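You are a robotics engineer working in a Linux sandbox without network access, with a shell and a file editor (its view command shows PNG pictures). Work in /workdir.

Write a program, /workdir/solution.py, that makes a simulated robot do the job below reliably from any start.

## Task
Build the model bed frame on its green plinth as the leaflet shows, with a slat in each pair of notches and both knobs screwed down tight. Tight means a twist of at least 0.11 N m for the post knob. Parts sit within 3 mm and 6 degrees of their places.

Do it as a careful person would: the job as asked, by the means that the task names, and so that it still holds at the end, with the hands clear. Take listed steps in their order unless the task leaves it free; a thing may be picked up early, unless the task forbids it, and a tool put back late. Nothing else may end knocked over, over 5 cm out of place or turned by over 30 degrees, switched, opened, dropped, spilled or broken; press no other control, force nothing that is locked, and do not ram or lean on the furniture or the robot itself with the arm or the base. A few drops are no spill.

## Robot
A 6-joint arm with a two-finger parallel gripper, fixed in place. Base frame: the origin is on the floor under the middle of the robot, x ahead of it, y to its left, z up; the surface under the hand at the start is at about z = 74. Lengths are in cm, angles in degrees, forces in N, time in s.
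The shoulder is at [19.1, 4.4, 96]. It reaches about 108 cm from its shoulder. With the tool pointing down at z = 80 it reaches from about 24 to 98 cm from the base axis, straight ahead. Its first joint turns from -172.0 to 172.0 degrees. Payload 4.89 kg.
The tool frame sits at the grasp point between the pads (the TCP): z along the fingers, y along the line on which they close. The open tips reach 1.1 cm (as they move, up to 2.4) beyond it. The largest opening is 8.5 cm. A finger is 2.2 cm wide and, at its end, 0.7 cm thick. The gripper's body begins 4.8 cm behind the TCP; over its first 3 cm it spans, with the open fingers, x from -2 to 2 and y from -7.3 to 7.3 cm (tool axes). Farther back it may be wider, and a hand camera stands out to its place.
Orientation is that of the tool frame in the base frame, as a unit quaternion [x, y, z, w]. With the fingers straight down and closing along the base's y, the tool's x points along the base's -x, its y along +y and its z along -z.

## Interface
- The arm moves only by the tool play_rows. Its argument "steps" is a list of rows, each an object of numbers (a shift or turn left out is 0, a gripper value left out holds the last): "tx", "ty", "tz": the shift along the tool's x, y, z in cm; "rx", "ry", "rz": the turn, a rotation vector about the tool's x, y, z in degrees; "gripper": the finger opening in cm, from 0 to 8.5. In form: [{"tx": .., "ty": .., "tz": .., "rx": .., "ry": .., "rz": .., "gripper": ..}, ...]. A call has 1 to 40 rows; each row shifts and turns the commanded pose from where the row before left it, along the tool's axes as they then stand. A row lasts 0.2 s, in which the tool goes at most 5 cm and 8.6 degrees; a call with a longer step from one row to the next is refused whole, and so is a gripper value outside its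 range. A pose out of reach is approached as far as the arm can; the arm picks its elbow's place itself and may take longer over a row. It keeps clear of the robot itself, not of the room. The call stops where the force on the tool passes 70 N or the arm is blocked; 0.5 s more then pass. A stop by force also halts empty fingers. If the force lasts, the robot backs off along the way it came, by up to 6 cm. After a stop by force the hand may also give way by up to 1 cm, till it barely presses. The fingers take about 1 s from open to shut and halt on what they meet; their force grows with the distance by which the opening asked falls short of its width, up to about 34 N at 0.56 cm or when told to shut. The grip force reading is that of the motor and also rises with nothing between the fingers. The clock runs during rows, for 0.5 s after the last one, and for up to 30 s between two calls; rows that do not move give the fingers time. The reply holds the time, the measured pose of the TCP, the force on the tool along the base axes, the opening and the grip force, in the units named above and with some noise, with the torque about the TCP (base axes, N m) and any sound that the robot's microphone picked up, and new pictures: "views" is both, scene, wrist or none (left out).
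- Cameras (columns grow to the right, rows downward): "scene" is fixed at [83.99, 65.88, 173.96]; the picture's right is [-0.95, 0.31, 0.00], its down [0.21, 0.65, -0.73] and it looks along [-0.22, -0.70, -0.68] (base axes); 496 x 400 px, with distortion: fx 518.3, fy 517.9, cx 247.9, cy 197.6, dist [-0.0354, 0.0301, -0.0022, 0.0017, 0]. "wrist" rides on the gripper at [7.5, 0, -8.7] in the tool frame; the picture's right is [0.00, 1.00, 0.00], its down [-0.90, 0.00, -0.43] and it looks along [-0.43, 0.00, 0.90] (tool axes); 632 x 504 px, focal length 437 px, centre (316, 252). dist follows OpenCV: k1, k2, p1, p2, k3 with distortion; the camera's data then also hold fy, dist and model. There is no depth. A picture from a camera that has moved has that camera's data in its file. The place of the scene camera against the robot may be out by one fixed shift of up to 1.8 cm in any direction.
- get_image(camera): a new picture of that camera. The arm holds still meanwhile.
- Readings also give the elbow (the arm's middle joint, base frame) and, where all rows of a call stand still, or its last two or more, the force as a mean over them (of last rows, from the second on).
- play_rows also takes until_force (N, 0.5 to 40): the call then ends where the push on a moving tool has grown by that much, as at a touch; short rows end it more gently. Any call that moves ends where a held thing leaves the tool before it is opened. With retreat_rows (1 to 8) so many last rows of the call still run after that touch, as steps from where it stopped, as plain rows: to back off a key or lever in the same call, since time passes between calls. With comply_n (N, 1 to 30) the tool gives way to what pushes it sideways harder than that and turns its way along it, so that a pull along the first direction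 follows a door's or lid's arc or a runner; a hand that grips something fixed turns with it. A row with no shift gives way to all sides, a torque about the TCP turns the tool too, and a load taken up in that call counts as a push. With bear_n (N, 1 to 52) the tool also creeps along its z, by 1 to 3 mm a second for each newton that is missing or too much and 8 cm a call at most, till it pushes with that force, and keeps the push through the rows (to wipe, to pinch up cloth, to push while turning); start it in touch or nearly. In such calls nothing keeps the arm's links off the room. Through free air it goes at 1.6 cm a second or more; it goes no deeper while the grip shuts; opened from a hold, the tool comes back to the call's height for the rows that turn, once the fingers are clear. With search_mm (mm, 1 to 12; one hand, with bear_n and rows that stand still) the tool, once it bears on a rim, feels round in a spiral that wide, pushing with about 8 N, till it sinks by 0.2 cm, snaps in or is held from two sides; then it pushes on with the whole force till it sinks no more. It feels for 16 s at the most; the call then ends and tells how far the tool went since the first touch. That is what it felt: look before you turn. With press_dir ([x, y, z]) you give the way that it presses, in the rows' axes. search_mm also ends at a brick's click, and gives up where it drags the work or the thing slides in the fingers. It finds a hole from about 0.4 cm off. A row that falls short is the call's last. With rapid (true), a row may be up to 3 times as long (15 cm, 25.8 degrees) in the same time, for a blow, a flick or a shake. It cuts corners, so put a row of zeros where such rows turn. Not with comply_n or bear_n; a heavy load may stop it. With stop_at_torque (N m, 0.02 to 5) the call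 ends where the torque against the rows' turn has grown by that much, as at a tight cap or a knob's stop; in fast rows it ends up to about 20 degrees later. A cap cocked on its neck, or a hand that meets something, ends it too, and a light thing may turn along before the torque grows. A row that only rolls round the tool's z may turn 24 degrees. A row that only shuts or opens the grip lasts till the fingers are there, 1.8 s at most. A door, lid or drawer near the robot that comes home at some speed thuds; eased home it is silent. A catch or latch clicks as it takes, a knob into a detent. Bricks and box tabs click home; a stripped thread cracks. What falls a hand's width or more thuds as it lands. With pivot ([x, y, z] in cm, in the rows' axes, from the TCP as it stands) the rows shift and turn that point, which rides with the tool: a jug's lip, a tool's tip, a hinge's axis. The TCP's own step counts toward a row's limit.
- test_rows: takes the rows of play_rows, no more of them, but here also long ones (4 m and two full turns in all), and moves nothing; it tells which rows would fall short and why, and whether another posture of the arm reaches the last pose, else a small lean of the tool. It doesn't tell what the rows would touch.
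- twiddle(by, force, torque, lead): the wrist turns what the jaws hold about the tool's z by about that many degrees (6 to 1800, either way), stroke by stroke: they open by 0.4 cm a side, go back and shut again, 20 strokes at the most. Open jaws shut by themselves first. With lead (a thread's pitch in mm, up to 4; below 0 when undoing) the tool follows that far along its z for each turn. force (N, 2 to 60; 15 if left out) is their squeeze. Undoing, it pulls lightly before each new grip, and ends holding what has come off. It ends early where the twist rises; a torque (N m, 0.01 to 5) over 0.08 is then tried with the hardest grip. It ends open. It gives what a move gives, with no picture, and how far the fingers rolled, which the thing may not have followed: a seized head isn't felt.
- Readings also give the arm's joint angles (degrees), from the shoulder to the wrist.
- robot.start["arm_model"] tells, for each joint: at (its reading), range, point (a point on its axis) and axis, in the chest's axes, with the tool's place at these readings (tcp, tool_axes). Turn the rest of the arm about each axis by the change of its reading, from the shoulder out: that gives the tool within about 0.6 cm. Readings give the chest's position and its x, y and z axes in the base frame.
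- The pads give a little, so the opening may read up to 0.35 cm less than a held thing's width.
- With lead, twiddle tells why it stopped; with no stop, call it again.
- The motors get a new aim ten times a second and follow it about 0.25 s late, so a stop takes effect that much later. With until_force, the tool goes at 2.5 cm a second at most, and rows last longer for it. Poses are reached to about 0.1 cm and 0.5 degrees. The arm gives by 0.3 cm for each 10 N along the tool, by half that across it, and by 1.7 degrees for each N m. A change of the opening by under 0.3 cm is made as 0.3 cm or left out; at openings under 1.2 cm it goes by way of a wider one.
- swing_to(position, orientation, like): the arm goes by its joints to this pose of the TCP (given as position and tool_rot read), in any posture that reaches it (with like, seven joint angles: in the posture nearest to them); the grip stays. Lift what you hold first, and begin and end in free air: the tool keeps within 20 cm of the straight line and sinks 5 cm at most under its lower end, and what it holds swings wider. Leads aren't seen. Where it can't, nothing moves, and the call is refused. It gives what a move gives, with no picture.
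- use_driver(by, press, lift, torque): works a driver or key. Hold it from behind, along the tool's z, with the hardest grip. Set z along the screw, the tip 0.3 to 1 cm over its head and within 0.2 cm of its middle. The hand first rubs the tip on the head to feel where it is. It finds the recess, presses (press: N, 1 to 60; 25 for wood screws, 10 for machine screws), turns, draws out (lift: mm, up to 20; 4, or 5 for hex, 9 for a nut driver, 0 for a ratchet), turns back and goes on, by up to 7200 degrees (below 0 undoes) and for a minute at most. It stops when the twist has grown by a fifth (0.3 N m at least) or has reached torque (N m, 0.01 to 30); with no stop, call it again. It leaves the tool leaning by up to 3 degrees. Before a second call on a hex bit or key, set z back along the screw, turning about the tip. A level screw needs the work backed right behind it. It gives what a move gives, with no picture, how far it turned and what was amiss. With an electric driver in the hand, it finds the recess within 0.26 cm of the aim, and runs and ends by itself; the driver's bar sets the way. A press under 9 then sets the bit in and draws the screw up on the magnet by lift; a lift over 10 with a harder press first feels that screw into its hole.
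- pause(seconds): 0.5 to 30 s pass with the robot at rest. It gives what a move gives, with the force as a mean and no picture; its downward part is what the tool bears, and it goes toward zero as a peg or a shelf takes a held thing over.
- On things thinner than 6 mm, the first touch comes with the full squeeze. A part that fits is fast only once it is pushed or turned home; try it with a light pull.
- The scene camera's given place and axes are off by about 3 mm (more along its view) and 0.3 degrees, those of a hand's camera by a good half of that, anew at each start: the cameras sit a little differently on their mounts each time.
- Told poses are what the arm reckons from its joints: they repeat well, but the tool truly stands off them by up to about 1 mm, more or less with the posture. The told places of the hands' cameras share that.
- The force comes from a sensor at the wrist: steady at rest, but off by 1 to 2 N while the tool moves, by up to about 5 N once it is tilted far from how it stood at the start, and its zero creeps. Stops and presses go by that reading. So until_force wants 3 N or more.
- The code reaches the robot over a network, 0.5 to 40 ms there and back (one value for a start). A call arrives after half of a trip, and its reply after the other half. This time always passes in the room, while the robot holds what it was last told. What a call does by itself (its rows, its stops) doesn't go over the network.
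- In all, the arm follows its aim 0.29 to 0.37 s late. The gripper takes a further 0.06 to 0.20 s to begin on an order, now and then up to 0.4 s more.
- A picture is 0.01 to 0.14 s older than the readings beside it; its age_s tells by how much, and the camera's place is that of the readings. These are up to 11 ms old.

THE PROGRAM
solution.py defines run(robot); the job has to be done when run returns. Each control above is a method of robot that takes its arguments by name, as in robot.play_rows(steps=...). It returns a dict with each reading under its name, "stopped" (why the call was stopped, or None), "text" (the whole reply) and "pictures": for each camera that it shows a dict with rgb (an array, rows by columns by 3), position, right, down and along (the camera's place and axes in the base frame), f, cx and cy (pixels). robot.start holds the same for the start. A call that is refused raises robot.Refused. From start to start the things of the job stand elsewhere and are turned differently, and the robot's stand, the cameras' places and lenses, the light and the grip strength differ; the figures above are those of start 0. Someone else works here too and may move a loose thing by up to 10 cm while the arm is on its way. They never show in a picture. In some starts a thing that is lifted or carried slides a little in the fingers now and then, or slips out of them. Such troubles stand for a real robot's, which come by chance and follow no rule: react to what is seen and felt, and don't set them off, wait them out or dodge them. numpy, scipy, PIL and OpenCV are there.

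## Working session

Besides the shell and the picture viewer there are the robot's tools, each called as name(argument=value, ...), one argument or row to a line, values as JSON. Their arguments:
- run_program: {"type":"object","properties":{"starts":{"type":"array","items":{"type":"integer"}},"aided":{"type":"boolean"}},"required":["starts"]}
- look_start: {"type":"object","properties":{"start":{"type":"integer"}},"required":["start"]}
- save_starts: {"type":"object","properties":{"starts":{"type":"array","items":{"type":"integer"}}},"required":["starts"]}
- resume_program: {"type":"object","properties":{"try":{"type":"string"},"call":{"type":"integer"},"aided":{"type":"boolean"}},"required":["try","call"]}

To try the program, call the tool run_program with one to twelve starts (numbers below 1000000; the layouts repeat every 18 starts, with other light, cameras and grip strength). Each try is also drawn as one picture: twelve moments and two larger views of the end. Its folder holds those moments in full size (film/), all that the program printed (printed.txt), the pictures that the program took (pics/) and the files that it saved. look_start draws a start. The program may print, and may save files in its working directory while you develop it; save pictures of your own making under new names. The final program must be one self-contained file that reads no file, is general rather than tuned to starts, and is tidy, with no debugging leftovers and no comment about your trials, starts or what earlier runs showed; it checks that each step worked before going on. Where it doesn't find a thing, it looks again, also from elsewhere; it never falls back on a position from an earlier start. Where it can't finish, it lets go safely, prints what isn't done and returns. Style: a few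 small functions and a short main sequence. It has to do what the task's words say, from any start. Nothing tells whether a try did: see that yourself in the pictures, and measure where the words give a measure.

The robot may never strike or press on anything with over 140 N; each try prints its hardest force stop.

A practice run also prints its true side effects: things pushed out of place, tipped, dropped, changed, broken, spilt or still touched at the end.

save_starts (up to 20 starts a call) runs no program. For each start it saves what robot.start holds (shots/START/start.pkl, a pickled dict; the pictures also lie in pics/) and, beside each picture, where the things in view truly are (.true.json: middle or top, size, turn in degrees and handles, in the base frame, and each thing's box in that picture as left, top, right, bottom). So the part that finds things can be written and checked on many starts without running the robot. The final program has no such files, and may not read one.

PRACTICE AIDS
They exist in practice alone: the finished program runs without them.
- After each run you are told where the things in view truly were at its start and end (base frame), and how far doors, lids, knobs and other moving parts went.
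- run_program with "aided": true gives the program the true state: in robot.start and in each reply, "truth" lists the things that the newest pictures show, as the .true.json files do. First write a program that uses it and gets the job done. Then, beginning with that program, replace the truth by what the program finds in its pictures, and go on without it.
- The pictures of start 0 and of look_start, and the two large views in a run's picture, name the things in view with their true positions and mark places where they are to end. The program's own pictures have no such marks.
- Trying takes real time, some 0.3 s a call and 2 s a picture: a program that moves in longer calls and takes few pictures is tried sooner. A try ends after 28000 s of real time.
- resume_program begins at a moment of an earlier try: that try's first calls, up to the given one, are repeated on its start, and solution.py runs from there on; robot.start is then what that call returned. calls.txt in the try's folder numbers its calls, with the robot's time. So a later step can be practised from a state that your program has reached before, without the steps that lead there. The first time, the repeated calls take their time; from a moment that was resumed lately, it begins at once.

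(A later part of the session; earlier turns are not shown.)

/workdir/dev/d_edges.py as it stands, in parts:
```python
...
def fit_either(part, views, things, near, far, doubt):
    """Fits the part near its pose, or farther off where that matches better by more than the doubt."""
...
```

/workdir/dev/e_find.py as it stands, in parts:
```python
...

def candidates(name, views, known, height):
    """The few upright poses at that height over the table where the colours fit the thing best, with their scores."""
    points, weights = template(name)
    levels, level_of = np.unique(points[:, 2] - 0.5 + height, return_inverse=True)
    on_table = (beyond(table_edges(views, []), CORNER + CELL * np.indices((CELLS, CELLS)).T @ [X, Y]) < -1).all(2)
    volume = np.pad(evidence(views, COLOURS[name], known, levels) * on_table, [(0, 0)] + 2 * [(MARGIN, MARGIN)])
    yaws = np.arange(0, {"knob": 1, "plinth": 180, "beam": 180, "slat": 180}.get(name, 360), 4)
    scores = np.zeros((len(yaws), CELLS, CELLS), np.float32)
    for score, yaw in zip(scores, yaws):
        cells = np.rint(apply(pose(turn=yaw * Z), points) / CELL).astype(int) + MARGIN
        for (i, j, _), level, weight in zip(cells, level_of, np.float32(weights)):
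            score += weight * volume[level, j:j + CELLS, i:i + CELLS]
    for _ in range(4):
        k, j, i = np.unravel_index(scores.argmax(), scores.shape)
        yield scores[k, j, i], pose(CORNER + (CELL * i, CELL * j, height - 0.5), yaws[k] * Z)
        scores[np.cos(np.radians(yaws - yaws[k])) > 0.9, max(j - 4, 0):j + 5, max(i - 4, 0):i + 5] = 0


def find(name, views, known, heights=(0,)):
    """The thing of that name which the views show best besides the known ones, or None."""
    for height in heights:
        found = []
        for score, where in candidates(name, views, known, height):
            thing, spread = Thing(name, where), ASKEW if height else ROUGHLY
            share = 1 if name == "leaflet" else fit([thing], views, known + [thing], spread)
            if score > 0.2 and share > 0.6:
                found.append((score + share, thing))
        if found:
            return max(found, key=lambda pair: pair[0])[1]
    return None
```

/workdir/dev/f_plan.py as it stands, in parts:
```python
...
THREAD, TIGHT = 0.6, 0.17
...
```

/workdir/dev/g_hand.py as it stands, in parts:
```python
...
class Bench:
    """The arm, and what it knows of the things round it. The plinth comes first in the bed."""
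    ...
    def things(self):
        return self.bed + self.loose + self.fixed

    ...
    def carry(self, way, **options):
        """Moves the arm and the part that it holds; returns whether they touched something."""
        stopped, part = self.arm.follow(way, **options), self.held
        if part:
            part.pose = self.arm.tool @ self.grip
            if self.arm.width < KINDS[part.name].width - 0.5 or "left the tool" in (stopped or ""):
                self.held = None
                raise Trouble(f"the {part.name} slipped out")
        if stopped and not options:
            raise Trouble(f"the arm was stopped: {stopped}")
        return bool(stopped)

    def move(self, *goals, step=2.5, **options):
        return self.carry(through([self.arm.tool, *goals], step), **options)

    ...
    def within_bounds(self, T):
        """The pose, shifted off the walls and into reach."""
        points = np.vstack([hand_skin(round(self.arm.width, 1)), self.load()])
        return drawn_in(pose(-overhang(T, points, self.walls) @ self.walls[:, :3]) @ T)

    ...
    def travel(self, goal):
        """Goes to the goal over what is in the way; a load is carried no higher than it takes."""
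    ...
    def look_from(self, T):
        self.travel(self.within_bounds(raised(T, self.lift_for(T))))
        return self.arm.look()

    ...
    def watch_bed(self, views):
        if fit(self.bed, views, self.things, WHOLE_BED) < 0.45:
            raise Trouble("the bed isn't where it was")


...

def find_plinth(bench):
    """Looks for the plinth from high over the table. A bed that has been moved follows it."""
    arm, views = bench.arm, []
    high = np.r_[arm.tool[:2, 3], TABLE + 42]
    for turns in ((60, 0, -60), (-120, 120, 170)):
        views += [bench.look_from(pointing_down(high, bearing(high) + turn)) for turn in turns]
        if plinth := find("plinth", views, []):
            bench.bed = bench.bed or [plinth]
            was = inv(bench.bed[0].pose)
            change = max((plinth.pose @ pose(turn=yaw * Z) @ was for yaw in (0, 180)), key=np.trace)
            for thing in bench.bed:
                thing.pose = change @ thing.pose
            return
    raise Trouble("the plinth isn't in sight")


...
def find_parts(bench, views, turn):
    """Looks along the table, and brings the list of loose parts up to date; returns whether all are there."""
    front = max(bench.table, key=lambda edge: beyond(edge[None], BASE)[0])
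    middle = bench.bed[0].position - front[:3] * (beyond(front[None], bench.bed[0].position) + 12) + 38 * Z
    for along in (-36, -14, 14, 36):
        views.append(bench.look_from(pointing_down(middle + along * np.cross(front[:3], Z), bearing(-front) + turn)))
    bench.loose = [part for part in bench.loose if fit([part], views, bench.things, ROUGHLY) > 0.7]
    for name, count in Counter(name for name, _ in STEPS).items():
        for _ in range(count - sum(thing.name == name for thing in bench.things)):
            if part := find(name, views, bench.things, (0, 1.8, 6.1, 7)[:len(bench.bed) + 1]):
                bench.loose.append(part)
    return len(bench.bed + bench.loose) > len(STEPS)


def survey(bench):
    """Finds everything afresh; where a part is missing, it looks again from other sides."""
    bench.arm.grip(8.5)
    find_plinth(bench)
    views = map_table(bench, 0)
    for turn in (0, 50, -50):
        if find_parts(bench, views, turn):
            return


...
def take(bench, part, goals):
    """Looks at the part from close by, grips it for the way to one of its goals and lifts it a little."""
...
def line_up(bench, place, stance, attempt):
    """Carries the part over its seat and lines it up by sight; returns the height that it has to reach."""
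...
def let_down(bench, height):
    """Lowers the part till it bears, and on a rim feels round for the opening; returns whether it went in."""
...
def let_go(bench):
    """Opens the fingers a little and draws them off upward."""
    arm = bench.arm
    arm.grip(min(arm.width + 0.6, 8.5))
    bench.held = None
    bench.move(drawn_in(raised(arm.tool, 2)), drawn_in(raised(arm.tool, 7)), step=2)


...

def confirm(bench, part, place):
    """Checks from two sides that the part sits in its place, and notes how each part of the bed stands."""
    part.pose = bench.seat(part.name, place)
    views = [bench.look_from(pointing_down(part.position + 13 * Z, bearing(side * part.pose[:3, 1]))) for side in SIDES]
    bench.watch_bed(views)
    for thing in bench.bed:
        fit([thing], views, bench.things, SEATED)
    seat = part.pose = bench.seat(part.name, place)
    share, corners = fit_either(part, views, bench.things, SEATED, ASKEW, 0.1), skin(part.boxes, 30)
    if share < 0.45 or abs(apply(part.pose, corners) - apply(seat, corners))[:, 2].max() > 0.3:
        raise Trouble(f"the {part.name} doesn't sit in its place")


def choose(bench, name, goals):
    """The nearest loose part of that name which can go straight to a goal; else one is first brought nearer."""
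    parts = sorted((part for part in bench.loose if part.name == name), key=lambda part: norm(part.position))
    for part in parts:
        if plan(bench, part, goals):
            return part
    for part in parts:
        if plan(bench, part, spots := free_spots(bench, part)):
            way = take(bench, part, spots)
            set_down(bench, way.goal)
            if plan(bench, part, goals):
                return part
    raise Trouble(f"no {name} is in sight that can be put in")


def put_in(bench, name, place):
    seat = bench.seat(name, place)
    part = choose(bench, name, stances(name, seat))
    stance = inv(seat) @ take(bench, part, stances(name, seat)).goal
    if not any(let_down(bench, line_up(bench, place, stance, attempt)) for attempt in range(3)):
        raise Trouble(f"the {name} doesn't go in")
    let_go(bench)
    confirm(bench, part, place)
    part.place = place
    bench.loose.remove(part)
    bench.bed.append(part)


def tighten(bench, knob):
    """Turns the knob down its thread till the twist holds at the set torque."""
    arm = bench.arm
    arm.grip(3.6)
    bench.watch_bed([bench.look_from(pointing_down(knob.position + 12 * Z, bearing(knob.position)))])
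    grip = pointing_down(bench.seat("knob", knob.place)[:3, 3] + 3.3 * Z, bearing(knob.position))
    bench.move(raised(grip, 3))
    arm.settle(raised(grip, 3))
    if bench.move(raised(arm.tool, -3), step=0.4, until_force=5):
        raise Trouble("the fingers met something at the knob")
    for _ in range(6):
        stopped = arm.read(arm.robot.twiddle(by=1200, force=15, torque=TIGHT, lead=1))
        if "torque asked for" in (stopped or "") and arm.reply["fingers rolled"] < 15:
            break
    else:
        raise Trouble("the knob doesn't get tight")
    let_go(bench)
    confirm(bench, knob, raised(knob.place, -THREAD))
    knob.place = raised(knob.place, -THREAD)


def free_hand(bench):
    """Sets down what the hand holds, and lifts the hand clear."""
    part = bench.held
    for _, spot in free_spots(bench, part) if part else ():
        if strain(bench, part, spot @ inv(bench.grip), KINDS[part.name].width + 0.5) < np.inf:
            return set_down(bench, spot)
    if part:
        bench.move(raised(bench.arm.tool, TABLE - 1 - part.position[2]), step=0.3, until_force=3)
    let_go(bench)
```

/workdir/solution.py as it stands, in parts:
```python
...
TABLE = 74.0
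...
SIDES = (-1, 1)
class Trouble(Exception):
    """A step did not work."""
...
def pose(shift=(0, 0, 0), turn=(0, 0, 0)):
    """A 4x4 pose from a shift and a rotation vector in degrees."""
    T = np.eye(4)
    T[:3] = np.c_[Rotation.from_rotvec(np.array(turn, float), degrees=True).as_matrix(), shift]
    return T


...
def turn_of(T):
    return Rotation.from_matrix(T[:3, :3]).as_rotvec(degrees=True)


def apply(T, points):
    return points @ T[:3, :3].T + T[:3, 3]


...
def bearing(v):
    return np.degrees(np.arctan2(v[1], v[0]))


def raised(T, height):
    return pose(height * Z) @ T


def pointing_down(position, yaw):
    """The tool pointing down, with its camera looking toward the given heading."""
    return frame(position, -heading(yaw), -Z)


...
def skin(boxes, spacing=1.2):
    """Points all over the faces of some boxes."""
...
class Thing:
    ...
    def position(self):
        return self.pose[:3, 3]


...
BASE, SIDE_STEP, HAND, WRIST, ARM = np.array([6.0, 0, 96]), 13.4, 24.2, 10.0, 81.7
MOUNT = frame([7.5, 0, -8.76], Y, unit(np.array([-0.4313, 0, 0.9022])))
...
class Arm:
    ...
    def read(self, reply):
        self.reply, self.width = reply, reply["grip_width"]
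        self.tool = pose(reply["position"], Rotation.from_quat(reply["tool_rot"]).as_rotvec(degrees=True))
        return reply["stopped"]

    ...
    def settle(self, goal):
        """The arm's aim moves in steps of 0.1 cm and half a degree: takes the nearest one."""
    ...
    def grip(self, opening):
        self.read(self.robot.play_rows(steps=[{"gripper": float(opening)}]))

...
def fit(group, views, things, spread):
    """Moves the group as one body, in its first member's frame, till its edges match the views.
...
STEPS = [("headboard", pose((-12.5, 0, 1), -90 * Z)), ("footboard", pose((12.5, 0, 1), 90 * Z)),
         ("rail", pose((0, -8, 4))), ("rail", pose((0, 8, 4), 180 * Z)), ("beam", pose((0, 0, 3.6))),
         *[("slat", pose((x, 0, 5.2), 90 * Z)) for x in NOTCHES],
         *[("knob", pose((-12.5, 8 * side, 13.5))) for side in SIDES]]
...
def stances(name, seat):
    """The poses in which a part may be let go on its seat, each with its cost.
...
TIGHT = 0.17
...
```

```bash
cd /workdir; ls runs/017_start2/pics | head -8; ls runs/017_start2/pics | wc -l; head -c 600 runs/017_start2/calls.txt; du -sh runs; df -h /workdir | tail -1; python - <<'E'
s=open('dev/g_hand.py').read()
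s=s.replace('''                self.held = None
                raise Trouble(f"the {part.name} slipped out")''','''                self.held = None
                self.loose.remove(part)
                raise Trouble(f"the {part.name} slipped out")''')
s=s.replace('''    arm, views = bench.arm, []
    high = np.r_[arm.tool[:2, 3], TABLE + 42]
''','''    high, views = np.r_[bench.arm.tool[:2, 3], TABLE + 42], []
    bench.travel(bench.within_bounds(pointing_down(high, bearing(high))))
    bench.arm.grip(8.5)
''').replace('((60, 0, -60), (-120, 120, 170))','((0, -60, 60), (120, 170, -120))')
s=s.replace('''    bench.arm.grip(8.5)
    find_plinth(bench)''','''    find_plinth(bench)''')
s=s.replace('(0, 1.8, 6.1, 7)[:len(bench.bed) + 1]','(0, 1.5, 6.5)')
a=s.index('def confirm'); b=s.index('def choose')
s=s[:a]+s[b:]
a=s.index('def put_in'); b=s.index('def free_hand')
s=s[:a]+'''def put_in(bench, name, place):
    """Takes a part of that name and leaves it on its seat."""
    seat = bench.seat(name, place)
    part = choose(bench, name, stances(name, seat))
    stance = inv(seat) @ take(bench, part, stances(name, seat)).goal
    if not any(let_down(bench, line_up(bench, place, stance, attempt)) for attempt in range(3)):
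        raise Trouble(f"the {name} doesn't go in")
    let_go(bench)
    return part


def tighten(bench, knob, place):
    """Turns the knob down its thread till the twist holds at the set torque."""
    arm, ahead = bench.arm, bearing(knob.position)
    arm.grip(3.6)
    view = bench.look_from(pointing_down(knob.position + 12 * Z, ahead))
    bench.watch_bed([view])
    if fit([knob], [view], bench.things, ROUGHLY) < 0.45 or not sits(knob, bench.seat("knob", place)):
        raise Trouble("the knob isn't on its stud")
    above = pointing_down(bench.seat("knob", place)[:3, 3] + 6.3 * Z, ahead)
    bench.move(above)
    arm.settle(above)
    if bench.move(raised(arm.tool, -3), step=0.4, until_force=5):
        raise Trouble("the fingers met something at the knob")
    for _ in range(6):
        stopped = arm.read(arm.robot.twiddle(by=1200, force=15, torque=TIGHT, lead=1))
        if "torque asked for" in (stopped or "") and arm.reply["fingers rolled"] < 15:
            return let_go(bench)
    raise Trouble("the knob doesn't get tight")


def sits(part, seat):
    """Whether the part is over its seat, with no corner higher than it should be."""
    tops = [apply(where, skin(part.boxes, 30))[:, 2] for where in (part.pose, seat)]
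    return norm((part.pose - seat)[:2, 3]) < 0.5 and (tops[0] - tops[1]).max() < 0.3


def confirm(bench, part, place):
    """Checks from two sides that the part sits in its place, and notes how each part of the bed stands."""
    part.pose = bench.seat(part.name, place)
    views = [bench.look_from(pointing_down(part.position + 13 * Z, bearing(side * part.pose[:3, 1]))) for side in SIDES]
    bench.watch_bed(views)
    for thing in bench.bed:
        fit([thing], views, bench.things, SEATED)
    seat = part.pose = bench.seat(part.name, place)
    if fit_either(part, views, bench.things, SEATED, ASKEW, 0.1) < 0.45 or not sits(part, seat):
        raise Trouble(f"the {part.name} doesn't sit in its place")


'''+s[b:]
open('dev/g_hand.py','w').write(s)
s=open('dev/e_find.py').read()
s=s.replace('candidates(name, views, known, height):\n            thing','candidates(name, views, known[bool(height):], height):\n            thing')
s=s.replace('''which the views show best besides the known ones, or None."""''','''which the views show best besides the known ones, or None.
    The first known thing is the plinth, which doesn't hide what lies higher than the table."""''')
open('dev/e_find.py','w').write(s)
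E
cat > dev/h_main.py <<'E'
# ------------------------------------------------------------------ the job

def build(bench):
    """Does the leaflet's steps that are still to do. The head is the plinth's end nearer to the robot."""
    plinth = bench.bed[0]
    if len(bench.bed) == 1 and plinth.pose[:3, 0] @ (plinth.position - BASE) < 0:
        plinth.pose = plinth.pose @ pose(turn=180 * Z)
    for name, place in STEPS[len(bench.bed) - 1:]:
        there = [part for part in bench.loose if part.name == name and sits(part, bench.seat(name, place))]
        part = there[0] if there else put_in(bench, name, place)
        if name == "knob":
            tighten(bench, part, place)
            place = raised(place, -THREAD)
        confirm(bench, part, place)
        part.place = place
        bench.loose.remove(part)
        bench.bed.append(part)


def run(robot):
    bench = Bench(robot)
    for _ in range(12):
        try:
            free_hand(bench)
            survey(bench)
            build(bench)
            break
        except (Trouble, robot.Refused) as trouble:
            print(f"Trouble: {trouble}.")
    with suppress(Trouble, robot.Refused):
        free_hand(bench)
    left = [name for name, _ in STEPS[len(bench.bed[1:]):]]
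    print(f"Not done: {', '.join(left)}." if left else "The bed is built.")
E
cat > dev/z_dev.py <<'E'

import time, pickle, sys
np.set_printoptions(precision=2, suppress=True, linewidth=200)
NAMES={'model plinth':'plinth','model headboard':'headboard','model footboard':'footboard','side rail':'rail','center beam':'beam','bed slat':'slat','post knob':'knob','bed frame leaflet':'leaflet'}
DEV=dict(truth=[],n=0,bench=None,looks=[],fits=[])
def log(*a,level=1):
    line=' '.join(str(x) for x in ('%6.1f'%DEV['bench'].arm.reply['time'] if DEV['bench'] else '',*a))
    open('log.txt','a').write(('  ' if level==1 else '# ')+line+'\n')
def diff(A,B):
    D=inv(A)@B; return '%s %s'%(D[:3,3],np.round(turn_of(D),1))
def against_truth(part):
    c=[t for t in DEV['truth'] if NAMES.get(t['name'])==part.name]
    if not c: return ''
    mid=apply(part.pose,part.hull.mean(0)[:,0]); t=min(c,key=lambda t:norm(t['centre']-mid))
    y=t['yaw']+{'headboard':-90,'footboard':-90,'slat':90}.get(part.name,0)
    return 'truth %s yaw %.1f tilt %s'%((t['centre']-mid)@part.pose[:3,:3],(y-bearing(part.pose[:3,0])+90)%180-90,t['tilt'])
class Spy:
    def __init__(s,robot): s.r=robot; s.start=robot.start; s.Refused=robot.Refused; DEV['truth']=robot.start.get('truth',[])
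    def __getattr__(s,k):
        def call(**kw):
            o=getattr(s.r,k)(**kw)
            if k=='get_image': DEV['truth']=o.get('truth',[]); DEV['pic']={a:b for a,b in list(o['pictures'].values())[0].items() if a!='rgb'}
            if k=='twiddle': log('   twiddle',o['fingers rolled'],o['stopped'],o['position'],o['wrist_force'])
            if k=='play_rows' and o['stopped'] and 'as much as was asked' not in o['stopped']: log('   STOP',o['position'],o['stopped'][:90])
            return o
        return call
def wrap(where,name,after=None,before=None):
    f=where[name] if isinstance(where,dict) else getattr(where,name)
    def g(*a,**k):
        c=before(*a,**k) if before else None
        r=f(*a,**k)
        if after: after(r,c,*a,**k)
        return r
    if isinstance(where,dict): where[name]=g
    else: setattr(where,name,g)
G=globals()
def state(things): return [(t.name,t.pose,t.place) for t in things]
def _init(r,c,b,robot): DEV['bench']=b
wrap(Bench,'__init__',_init)
def _look(v,c,arm):
    v.n=len(DEV['looks']); DEV['looks'].append(dict(pic=DEV['pic'],tool=arm.tool,width=arm.width,mount=arm.mount,truth=DEV['truth'],time=arm.reply['time'],why=[sys._getframe(k).f_code.co_name for k in (2,3,4)]))
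wrap(Arm,'look',_look)
def _fit0(group,views,things,spread): return group[0].pose,state(things),[sys._getframe(k).f_code.co_name for k in (2,3,4)]
def _fit(q,c,group,views,things,spread):
    kind=[k for k in ('ROUGHLY','ASKEW','AS_GRIPPED','SLID','WHOLE_BED','SEATED') if G[k] is spread][0]
    DEV['fits'].append(dict(q=q,kind=kind,why=c[2],views=[v.n for v in views],things=c[1],group=[things.index(t) for t in group],after=group[0].pose,mount=DEV['bench'].arm.mount))
    if c[2][0] not in ('find','confirm'):
        log('   fit',c[2][1] if c[2][0] in('watch_bed','fit_either') else c[2][0],group[0].name,kind,'v%d q%.2f'%(views[-1].n,q),diff(c[0],group[0].pose),against_truth(group[0]) if len(group)==1 and len(views)<3 else '',level=2)
wrap(G,'fit',_fit,_fit0)
wrap(G,'find',lambda r,c,name,views,*a: log('   find',name,'NONE' if r is None else '%s %.0f'%(r.position,bearing(r.pose[:3,0])),level=1 if r is None else 2))
wrap(G,'calibrate',lambda r,c,arm,*a: log('calibrate %.2f'%r,diff(MOUNT,arm.mount)))
wrap(G,'survey',lambda r,c,b: log('survey',len(b.bed),len(b.loose),(-b.table[:,3]).round(1)))
wrap(G,'put_in',None,lambda b,name,place: log(name))
wrap(G,'set_down',None,lambda b,spot: log('   SET DOWN',spot[:3,3]))
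wrap(G,'let_down',lambda r,c,b,h: log('   down %.2f'%(b.held.position[2]-h),'' if r else 'NOT IN',level=2 if r else 1))
wrap(Bench,'carry',lambda r,c,b,way,**k: 'bear_n' in k and log('   WIGGLE %.2f'%(b.held.position[2]-c)),lambda b,way,**k: b.held and b.held.position[2])
_print=print
def print(*a): _print(*a); log(*a)
_run=run
def run(robot):
    t0=time.time()
    try: _run(Spy(robot))
    finally:
        log('real %.0f s'%(time.time()-t0)); pickle.dump((DEV['looks'],DEV['fits']),open('state.pkl','wb'))
E
cat > dev/y_survey.py <<'E'
def build(bench): pass
E
cat > dev/mk.sh <<'E'
cd /workdir; cat dev/[a-h]_*.py "$@" > solution.py; python -m py_compile solution.py && wc -l solution.py
E
mv dev/y_main.py old/; sh dev/mk.sh dev/z_dev.py dev/y_survey.py
```

```text
000_scene.json
000_scene.png
000_wrist.json
000_wrist.png
002_scene.json
002_scene.png
004_wrist.json
004_wrist.png
94
1 1.6 s play_rows
2 1.6 s get_image
3 6.1 s play_rows
4 6.1 s get_image
5 12.3 s play_rows
6 12.3 s get_image
7 16.3 s play_rows
8 16.3 s get_image
9 20.3 s play_rows
10 20.3 s get_image
11 24.3 s play_rows
12 24.3 s get_image
13 45.7 s play_rows
14 52.9 s play_rows
15 52.9 s get_image
16 57.1 s play_rows
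17 58.6 s play_rows
18 59.9 s play_rows
19 68.9 s play_rows
20 70.0 s play_rows
21 70.0 s get_image
22 71.3 s play_rows
23 73.6 s play_rows
24 75.5 s play_rows
25 77.5 s play_rows
26 77.5 s get_image
27 78.8 s play_rows
28 87.9 s play_rows
29 92.6 s play_rows
30 92.6 s get_image
31 96.6 s pla954M	runs
/dev/vda        252G  2.5G   79G   4% /
1044 solution.py
```

run_program(
  starts=[17,9],
  aided=true,
)

```text
start 17: the program ran to its end; ended at 112 s after 35 calls; force stops 0; side effects: none; picture: runs/019_start17/film.png
truly, at the start (base frame, cm): model plinth middle [69.7, -40.1, 74.9], turned -134.0 degrees; model headboard middle [96.3, -33.9, 80.8], turned 45.0 degrees; model footboard middle [55.9, -55.5, 77.6], turned 44.0 degrees; side rail middle [104.1, -16.5, 75.5], turned -11.0 degrees; side rail middle [82.8, -48.3, 75.5], turned 45.0 degrees; center beam middle [49.2, -39.6, 74.8], turned -134.0 degrees; bed slat middle [35.2, -64.0, 74.4], turned -155.0 degrees; bed slat middle [41.8, -57.1, 74.4], turned -117.0 degrees; bed slat middle [53.4, -30.7, 74.4], turned 134.0 degrees; bed slat middle [60.6, -68.2, 74.4], turned -131.0 degrees; bed slat middle [55.5, -71.4, 74.4], turned -153.0 degrees; bed slat middle [43.9, -82.5, 74.4], turned 110.0 degrees; post knob middle [88.7, -23.2, 75.4], turned -152.0 degrees; post knob middle [82.2, -16.0, 75.4], turned -136.0 degrees
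truly, at the end (base frame, cm): model plinth middle [69.7, -40.1, 74.9], turned -134.0 degrees; model headboard middle [96.3, -33.9, 80.8], turned 45.0 degrees; model footboard middle [55.9, -55.5, 77.6], turned 44.0 degrees; side rail middle [104.1, -16.5, 75.5], turned -11.0 degrees; side rail middle [82.8, -48.3, 75.5], turned 45.0 degrees; center beam middle [49.2, -39.6, 74.8], turned -134.0 degrees; bed slat middle [35.2, -64.0, 74.4], turned -155.0 degrees; bed slat middle [41.8, -57.1, 74.4], turned -117.0 degrees; bed slat middle [53.4, -30.7, 74.4], turned 134.0 degrees; bed slat middle [60.6, -68.2, 74.4], turned -131.0 degrees; bed slat middle [55.5, -71.4, 74.4], turned -153.0 degrees; bed slat middle [43.9, -82.5, 74.4], turned 110.0 degrees; post knob middle [88.7, -23.2, 75.4], turned -152.0 degrees; post knob middle [82.2, -16.0, 75.4], turned -136.0 degrees
Not done: headboard, footboard, rail, rail, beam, slat, slat, slat, slat, slat, slat, knob, knob.

start 9: the program ran to its end; ended at 131 s after 42 calls; force stops 0; side effects: none; picture: runs/019_start9/film.png
truly, at the start (base frame, cm): model plinth middle [66.7, -30.6, 74.9], turned 42.0 degrees; model headboard middle [92.6, -7.5, 80.8], turned -132.0 degrees; model footboard middle [54.0, -49.5, 77.6], turned 48.0 degrees; side rail middle [101.5, 2.6, 75.5], turned 94.0 degrees; side rail middle [85.8, -16.5, 75.5], turned -47.0 degrees; center beam middle [61.4, -11.4, 74.8], turned -142.0 degrees; bed slat middle [39.3, -39.3, 74.4], turned -167.0 degrees; bed slat middle [34.0, -59.8, 74.4], turned 49.0 degrees; bed slat middle [36.1, -52.9, 74.4], turned -120.0 degrees; bed slat middle [72.8, -46.4, 74.4], turned -56.0 degrees; bed slat middle [46.5, -76.3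, 74.4], turned -140.0 degrees; bed slat middle [56.6, -61.1, 74.4], turned -137.0 degrees; post knob middle [73.8, -2.5, 75.4], turned -114.0 degrees; post knob middle [79.1, -0.4, 75.4], turned 52.0 degrees
truly, at the end (base frame, cm): model plinth middle [66.7, -30.6, 74.9], turned 42.0 degrees; model headboard middle [92.6, -7.5, 80.8], turned -132.0 degrees; model footboard middle [54.0, -49.5, 77.6], turned 48.0 degrees; side rail middle [101.5, 2.6, 75.5], turned 94.0 degrees; side rail middle [85.8, -16.5, 75.5], turned -47.0 degrees; center beam middle [61.4, -11.4, 74.8], turned -142.0 degrees; bed slat middle [39.3, -39.3, 74.4], turned -167.0 degrees; bed slat middle [34.0, -59.8, 74.4], turned 49.0 degrees; bed slat middle [36.1, -52.9, 74.4], turned -120.0 degrees; bed slat middle [72.8, -46.4, 74.4], turned -56.0 degrees; bed slat middle [46.5, -76.3, 74.4], turned -140.0 degrees; bed slat middle [56.6, -61.1, 74.4], turned -137.0 degrees; post knob middle [73.8, -2.5, 75.4], turned -114.0 degrees; post knob middle [79.1, -0.4, 75.4], turned 52.0 degrees
Not done: headboard, footboard, rail, rail, beam, slat, slat, slat, slat, slat, slat, knob, knob.
```

```bash
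cd /workdir; ls dev runs | head -100; wc -l dev/*.py; cat dev/mk.sh
```

```text
dev:
a_geom.py
b_shapes.py
c_arm.py
d_edges.py
e_find.py
f_plan.py
g_hand.py
h_main.py
mk.sh
util.py
y_survey.py
z_dev.py

runs:
002_start1
003_start0
004_start0
005_start11
006_start3
007_start3
008_start3
009_start0
009_start1
009_start2
010_start10
010_start3
010_start4
010_start5
010_start6
010_start7
010_start8
010_start9
011_start11
011_start12
011_start13
011_start14
011_start15
011_start16
011_start17
012_start0
013_start0
013_start1
013_start3
014_start0
015_start0
016_start0
017_start10
017_start13
017_start16
017_start17
017_start2
017_start4
017_start5
017_start9
018_start17
019_start17
019_start9
   66 dev/a_geom.py
  134 dev/b_shapes.py
  102 dev/c_arm.py
  157 dev/d_edges.py
  116 dev/e_find.py
   83 dev/f_plan.py
  288 dev/g_hand.py
   33 dev/h_main.py
   28 dev/util.py
    1 dev/y_survey.py
   64 dev/z_dev.py
 1072 total
cd /workdir; cat dev/[a-h]_*.py "$@" > solution.py; python -m py_compile solution.py && wc -l solution.py
```

```bash
cd /workdir; cat dev/a_geom.py dev/b_shapes.py dev/c_arm.py
```

```text
"""Builds the model bed frame on its plinth: headboard, footboard, rails, beam, slats, knobs.

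Every thing is a small model made of boxes. Colour finds it roughly in the hand camera's pictures,
its edges then fix it closely: on the table, in the fingers and on the bed. Lengths are in cm.
"""
from collections import Counter, namedtuple
from contextlib import suppress
from functools import cached_property, lru_cache, partial
from itertools import product

import cv2
import numpy as np
from numpy.linalg import inv, norm
from scipy.spatial.transform import Rotation

TABLE = 74.0
X, Y, Z = np.eye(3)
SIDES = (-1, 1)


class Trouble(Exception):
    """A step did not work."""


# ------------------------------------------------------------------ poses

def pose(shift=(0, 0, 0), turn=(0, 0, 0)):
    """A 4x4 pose from a shift and a rotation vector in degrees."""
    T = np.eye(4)
    T[:3] = np.c_[Rotation.from_rotvec(np.array(turn, float), degrees=True).as_matrix(), shift]
    return T


def frame(origin, x, z):
    return np.vstack([np.c_[x, np.cross(z, x), z, origin], [0, 0, 0, 1]])


def turn_of(T):
    return Rotation.from_matrix(T[:3, :3]).as_rotvec(degrees=True)


def apply(T, points):
    return points @ T[:3, :3].T + T[:3, 3]


def unit(v):
    return v / norm(v, axis=-1, keepdims=True)


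def heading(degrees):
    return pose(turn=degrees * Z)[:3, 0]


def bearing(v):
    return np.degrees(np.arctan2(v[1], v[0]))


def raised(T, height):
    return pose(height * Z) @ T


def pointing_down(position, yaw):
    """The tool pointing down, with its camera looking toward the given heading."""
    return frame(position, -heading(yaw), -Z)


# ------------------------------------------------------------------ shapes

def box(x, y, z):
    """A box from its three ranges; a single number stands for that much to either side of zero."""
    return np.sort([r if np.ndim(r) else (-r, r) for r in (x, y, z)]).T.astype(float)


def around(middle, half):
    return middle - half, middle + half


def gaps(boxes, points):
    """Each point's distance from the nearest box, below zero inside one."""
    beyond = np.maximum(boxes[:, 0] - points[:, None], points[:, None] - boxes[:, 1])
    return (norm(np.maximum(beyond, 0), axis=2) + np.minimum(beyond.max(2), 0)).min(1)


def hidden(boxes, eye, points):
    """Whether a box stands between each point and the eye."""
    rays = (eye - points + 1e-9)[:, None]
    a, b = (boxes[:, 0] + 0.02 - points[:, None]) / rays, (boxes[:, 1] - 0.02 - points[:, None]) / rays
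    return (np.minimum(a, b).max(2).clip(0) < np.maximum(a, b).min(2).clip(max=1)).any(1)


def skin(boxes, spacing=1.2):
    """Points all over the faces of some boxes."""
    points = []
    for low, high in boxes:
        grid = np.array(list(product(*[np.linspace(a, b, int((b - a) / spacing) + 2) for a, b in zip(low, high)])))
        points.append(grid[((grid == low) | (grid == high)).any(1)])
    return np.vstack(points)


def box_edges(boxes, spacing=0.3):
    """Points on the outer edges of a body made of boxes, each with the directions along and out of its edge."""
    edges = []
    for (low, high), axis, corner in product(boxes, range(3), product((0, 1), repeat=2)):
        count = max(1, int((high - low)[axis] / spacing))
        along, u, v = np.roll(np.eye(3), -axis, axis=0)
        points = low + (high - low) * (np.outer(np.arange(0.5, count) / count, along) + corner @ np.array([u, v]))
        quarters = np.array([i * u + j * v for i, j in product(SIDES, SIDES)])
        filled = np.array([gaps(boxes, points + 0.02 * quarter) < 0 for quarter in quarters]).T
        edges += [(point, along, -unit(flags @ quarters)) for point, flags in zip(points, filled) if sum(flags) == 1]
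    return edges


def ring(radius, height, facing):
    return [(radius * heading(a) + height * Z, heading(a + 90), unit(heading(a) + facing * Z))
            for a in range(0, 360, 12)]


def board(height, *panels):
    """Two posts with panels between them, and three brackets on the +y side."""
    boxes = [*panels, box(0.66, (0.4, 2), (2.3, 2.6))]
    for side in SIDES:
        boxes += [box(around(8 * side, 1), 1, (0, height)), box(around(8 * side, 0.46), (1, 2.4), (2.7, 3)),
                  box((0.66 * side, 0.91 * side), (0.4, 2), (2.3, 3.7))]
        boxes += [box(around(8 * side + 0.59 * wall, 0.13), (1, 2.4), (2.7, 4.6)) for wall in SIDES]
    return boxes


def stripes(*limits):
    return zip(limits[::2], limits[1::2])


def sheet(z):
    """How far back the leaflet's leaning sheet is at that height."""
    return 0.577 * z - 9.9


NOTCHES = 3.4 * (np.arange(6) - 2.5)
BOXES = {name: np.array(boxes) for name, boxes in {
    "plinth": [box(15, 10.8, (0, 1))]
    + [box(x, 10.8, (1, 1.8)) for x in stripes(-15, -13.56, -11.44, 11.44, 13.56, 15)]
    + [box(around(12.5 * end, 1.06), y, (1, 1.8))
       for end in SIDES for y in stripes(-10.8, -9.06, -6.94, 6.94, 9.06, 10.8)],
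    "headboard": board(12.5, box(7, 0.4, (2.2, 6.2)), box(7, 0.4, (10, 11.8)),
                       *[box(around(2.4 * k, 0.5), 0.27, (6.2, 10)) for k in range(-2, 3)],
                       *[box(around(8 * side, 0.25), 0.25, (12.5, 13.6)) for side in SIDES]),
    "footboard": board(7.2, box(7, 0.4, (2.2, 6.8))),
    "rail": [box(11.4, 0.4, (0, 3)), box(10, (0.4, 1.3), (0, 1.2))]
    + [box(x, (0.4, 1.3), (1.2, 1.8)) for x in stripes(-10, *np.ravel([around(n, 0.86) for n in NOTCHES]), 10)],
    "beam": [box(12, 0.6, (0, 1.6))],
    "slat": [box(7.5, 0.8, (0, 0.9))],
    "knob": [box(0.7, 0.7, (0, 1.25)), box(1.1, 0.5, (1.25, 2.3)), box(0.5, 1.1, (1.25, 2.3)),
             box(0.86, 0.86, (1.25, 2.3)), box(0.35, 0.35, (2.3, 2.9))],
    "leaflet": [box(21, (sheet(z), 9.7), (z, z + 2.05)) for z in np.arange(13) * 2.05],
}.items()}
EDGES = {name: np.array(box_edges(boxes)) for name, boxes in BOXES.items()}
EDGES["knob"] = np.array(ring(1.06, 0.3, 1) + ring(1.24, 1.14, -1) + ring(1.2, 2.35, 1) + ring(0.5, 2.92, 1))


def hand_boxes(opening):
    """The gripper, its linkage and its camera, in the tool frame."""
    half, tip = opening / 2, 2.4 - 1.3 * (opening / 8.5) ** 3
    boxes = [box(2, 3.8, (-9, -4.8)), box(3.8, 3.8, (-20, -9)),
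             box((5.5, 10.3), 2.5, (-12.5, -7.8)), box((-5.4, -3), 2.2, (-13, -7.7))]
    for side in SIDES:
        boxes += [box(1.1, (side * half, side * (half + thick)), (tip - back, tip - front))
                  for thick, front, back in ((0.7, 0, 1), (1.05, 1, 2), (1.4, 2, 3.8))]
        boxes += [box(2, (side * half, side * min(half + 2.9 + 0.55 * k, 7.3)), around(tip - 4.3 - k, 0.5))
                  for k in range(7)]
    return np.array(boxes)


@lru_cache
def hand_skin(opening):
    """Points all over the hand, with a margin everywhere but at the pads."""
    boxes = hand_boxes(opening)
    boxes[boxes[:, 1, 2] < -1] += [[-0.25], [0.25]]
    points = skin(boxes)
    return points[gaps(boxes, points) > -0.01]


class Thing:
    def __init__(self, name, where):
        self.name, self.pose, self.boxes, self.place = name, where, BOXES[name], np.eye(4)
        self.hull = np.array([self.boxes[:, 0].min(0), self.boxes[:, 1].max(0)])[..., None]

    @property
    def position(self):
        return self.pose[:3, 3]


def clearance(points, things, least):
    """How near the points come to the things, if that is less than the given distance."""
    for thing in things:
        local = thing.pose[:3, :3].T @ points.T - (thing.position @ thing.pose[:3, :3])[:, None]
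        near = local.T[((local > thing.hull[0] - least) & (local < thing.hull[1] + least)).all(0)]
        if len(near) and least > 0:
            least = min(least, gaps(thing.boxes, near).min())
    return least


# ------------------------------------------------------------------ the arm

BASE, SIDE_STEP, HAND, WRIST, HOUSING, ARM = np.array([6.0, 0, 96]), 13.4, 24.2, 10.0, 6.0, 81.7
MOUNT = frame([7.5, 0, -8.76], Y, unit(np.array([-0.4313, 0, 0.9022])))


def wrist(position, z):
    """The middles of the wrist's three housings, and the tool's x when the last joint reads zero."""
    last = position - HAND * z
    swing = bearing(last - BASE) - np.degrees(np.arcsin(SIDE_STEP / norm((last - BASE)[:2])))
    left = heading(swing + 90)
    back = unit(np.cross(left, z))
    return np.array([last, last + WRIST * back, last + WRIST * back - SIDE_STEP * left]), back


def roll_of(T):
    back = wrist(T[:3, 3], T[:3, 2])[1]
    return np.degrees(np.arctan2(-back @ T[:3, 1], back @ T[:3, 0]))


def stretch(T):
    return norm(wrist(T[:3, 3], T[:3, 2])[0][2] - BASE)


def reachable(T):
    return 28 < stretch(T) < ARM - 0.25 and abs(roll_of(T)) < 172


def drawn_in(T):
    """The pose, shifted toward the robot as far as it takes to be within reach."""
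    while stretch(T) > ARM - 0.5:
        T = pose(-0.3 * heading(bearing(T[:3, 3] - BASE))) @ T
    return T


def room_for(T, opening, things):
    """The gap, up to 2.5 cm, that the hand, the wrist and the forearm leave to the things."""
    housings = wrist(T[:3, 3], T[:3, 2])[0]
    spine = np.vstack([np.linspace(a, b, 6) for a, b in zip(housings, [*housings[1:], (housings[2] + BASE) / 2])])
    return clearance(apply(T, hand_skin(opening)), things, clearance(spine, things, HOUSING + 2.5) - HOUSING)


def overhang(T, points, walls):
    """How far the wrist, or some points that ride with the tool, go beyond each of the walls."""
    housings = wrist(T[:3, 3], T[:3, 2])[0]
    return np.vstack([beyond(walls, housings) + HOUSING, beyond(walls, apply(T, points))]).max(0).clip(0)


def between(A, B, step=4.0):
    """Poses along the straight way from A to B, the last joint keeping within its range."""
    a, b = roll_of(A), np.clip(roll_of(B), -173, 173)
    lean = np.degrees(np.arccos(np.clip(A[:3, 2] @ B[:3, 2], -1, 1)))
    shift = norm(B[:3, 3] - A[:3, 3])
    count = int(max(shift / step, (abs(b - a) + lean + shift) / 6)) + 1
    way = []
    for share in np.arange(1, count + 1) / count:
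        mixed = A + share * (B - A)
        position, z = mixed[:3, 3], unit(mixed[:3, 2])
        way.append(frame(position, wrist(position, z)[1], z) @ pose(turn=(a + share * (b - a)) * Z))
    return way


def through(poses, step):
    return [T for A, B in zip(poses, poses[1:]) for T in between(A, B, step)]


class Arm:
    def __init__(self, robot):
        self.robot, self.mount = robot, MOUNT
        self.read(robot.start)

    def read(self, reply):
        self.reply, self.width = reply, reply["grip_width"]
        self.tool = pose(reply["position"], Rotation.from_quat(reply["tool_rot"]).as_rotvec(degrees=True))
        return reply["stopped"]

    def follow(self, way, **options):
        """Plays one row for each pose; returns why the arm was stopped, if it was."""
        steps = [inv(A) @ B for A, B in zip([self.tool] + way, way)]
        rows = [dict(zip(("tx", "ty", "tz", "rx", "ry", "rz"), map(float, [*T[:3, 3], *turn_of(T)]))) for T in steps]
        for first in range(0, len(rows), 40):
            if self.read(self.robot.play_rows(steps=rows[first:first + 40], **options)):
                return self.reply["stopped"]
        return None

    def settle(self, goal):
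        """The arm's aim moves in steps of 0.1 cm and half a degree: takes the nearest one."""
        for _ in range(2):
            shift = np.round((goal - self.tool)[:3, 3] / 0.1) * 0.1
            turn = np.round(turn_of(goal @ inv(self.tool)) / 0.5) * 0.5
            if shift[:2].any() or turn.any():
                aim = pose(turn=turn) @ self.tool
                aim[:3, 3] = self.tool[:3, 3] + shift
                self.follow([aim])

    def grip(self, opening):
        self.read(self.robot.play_rows(steps=[{"gripper": float(opening)}]))

    def look(self):
        return View(self.robot.get_image(camera="wrist")["pictures"]["wrist"], self)
```

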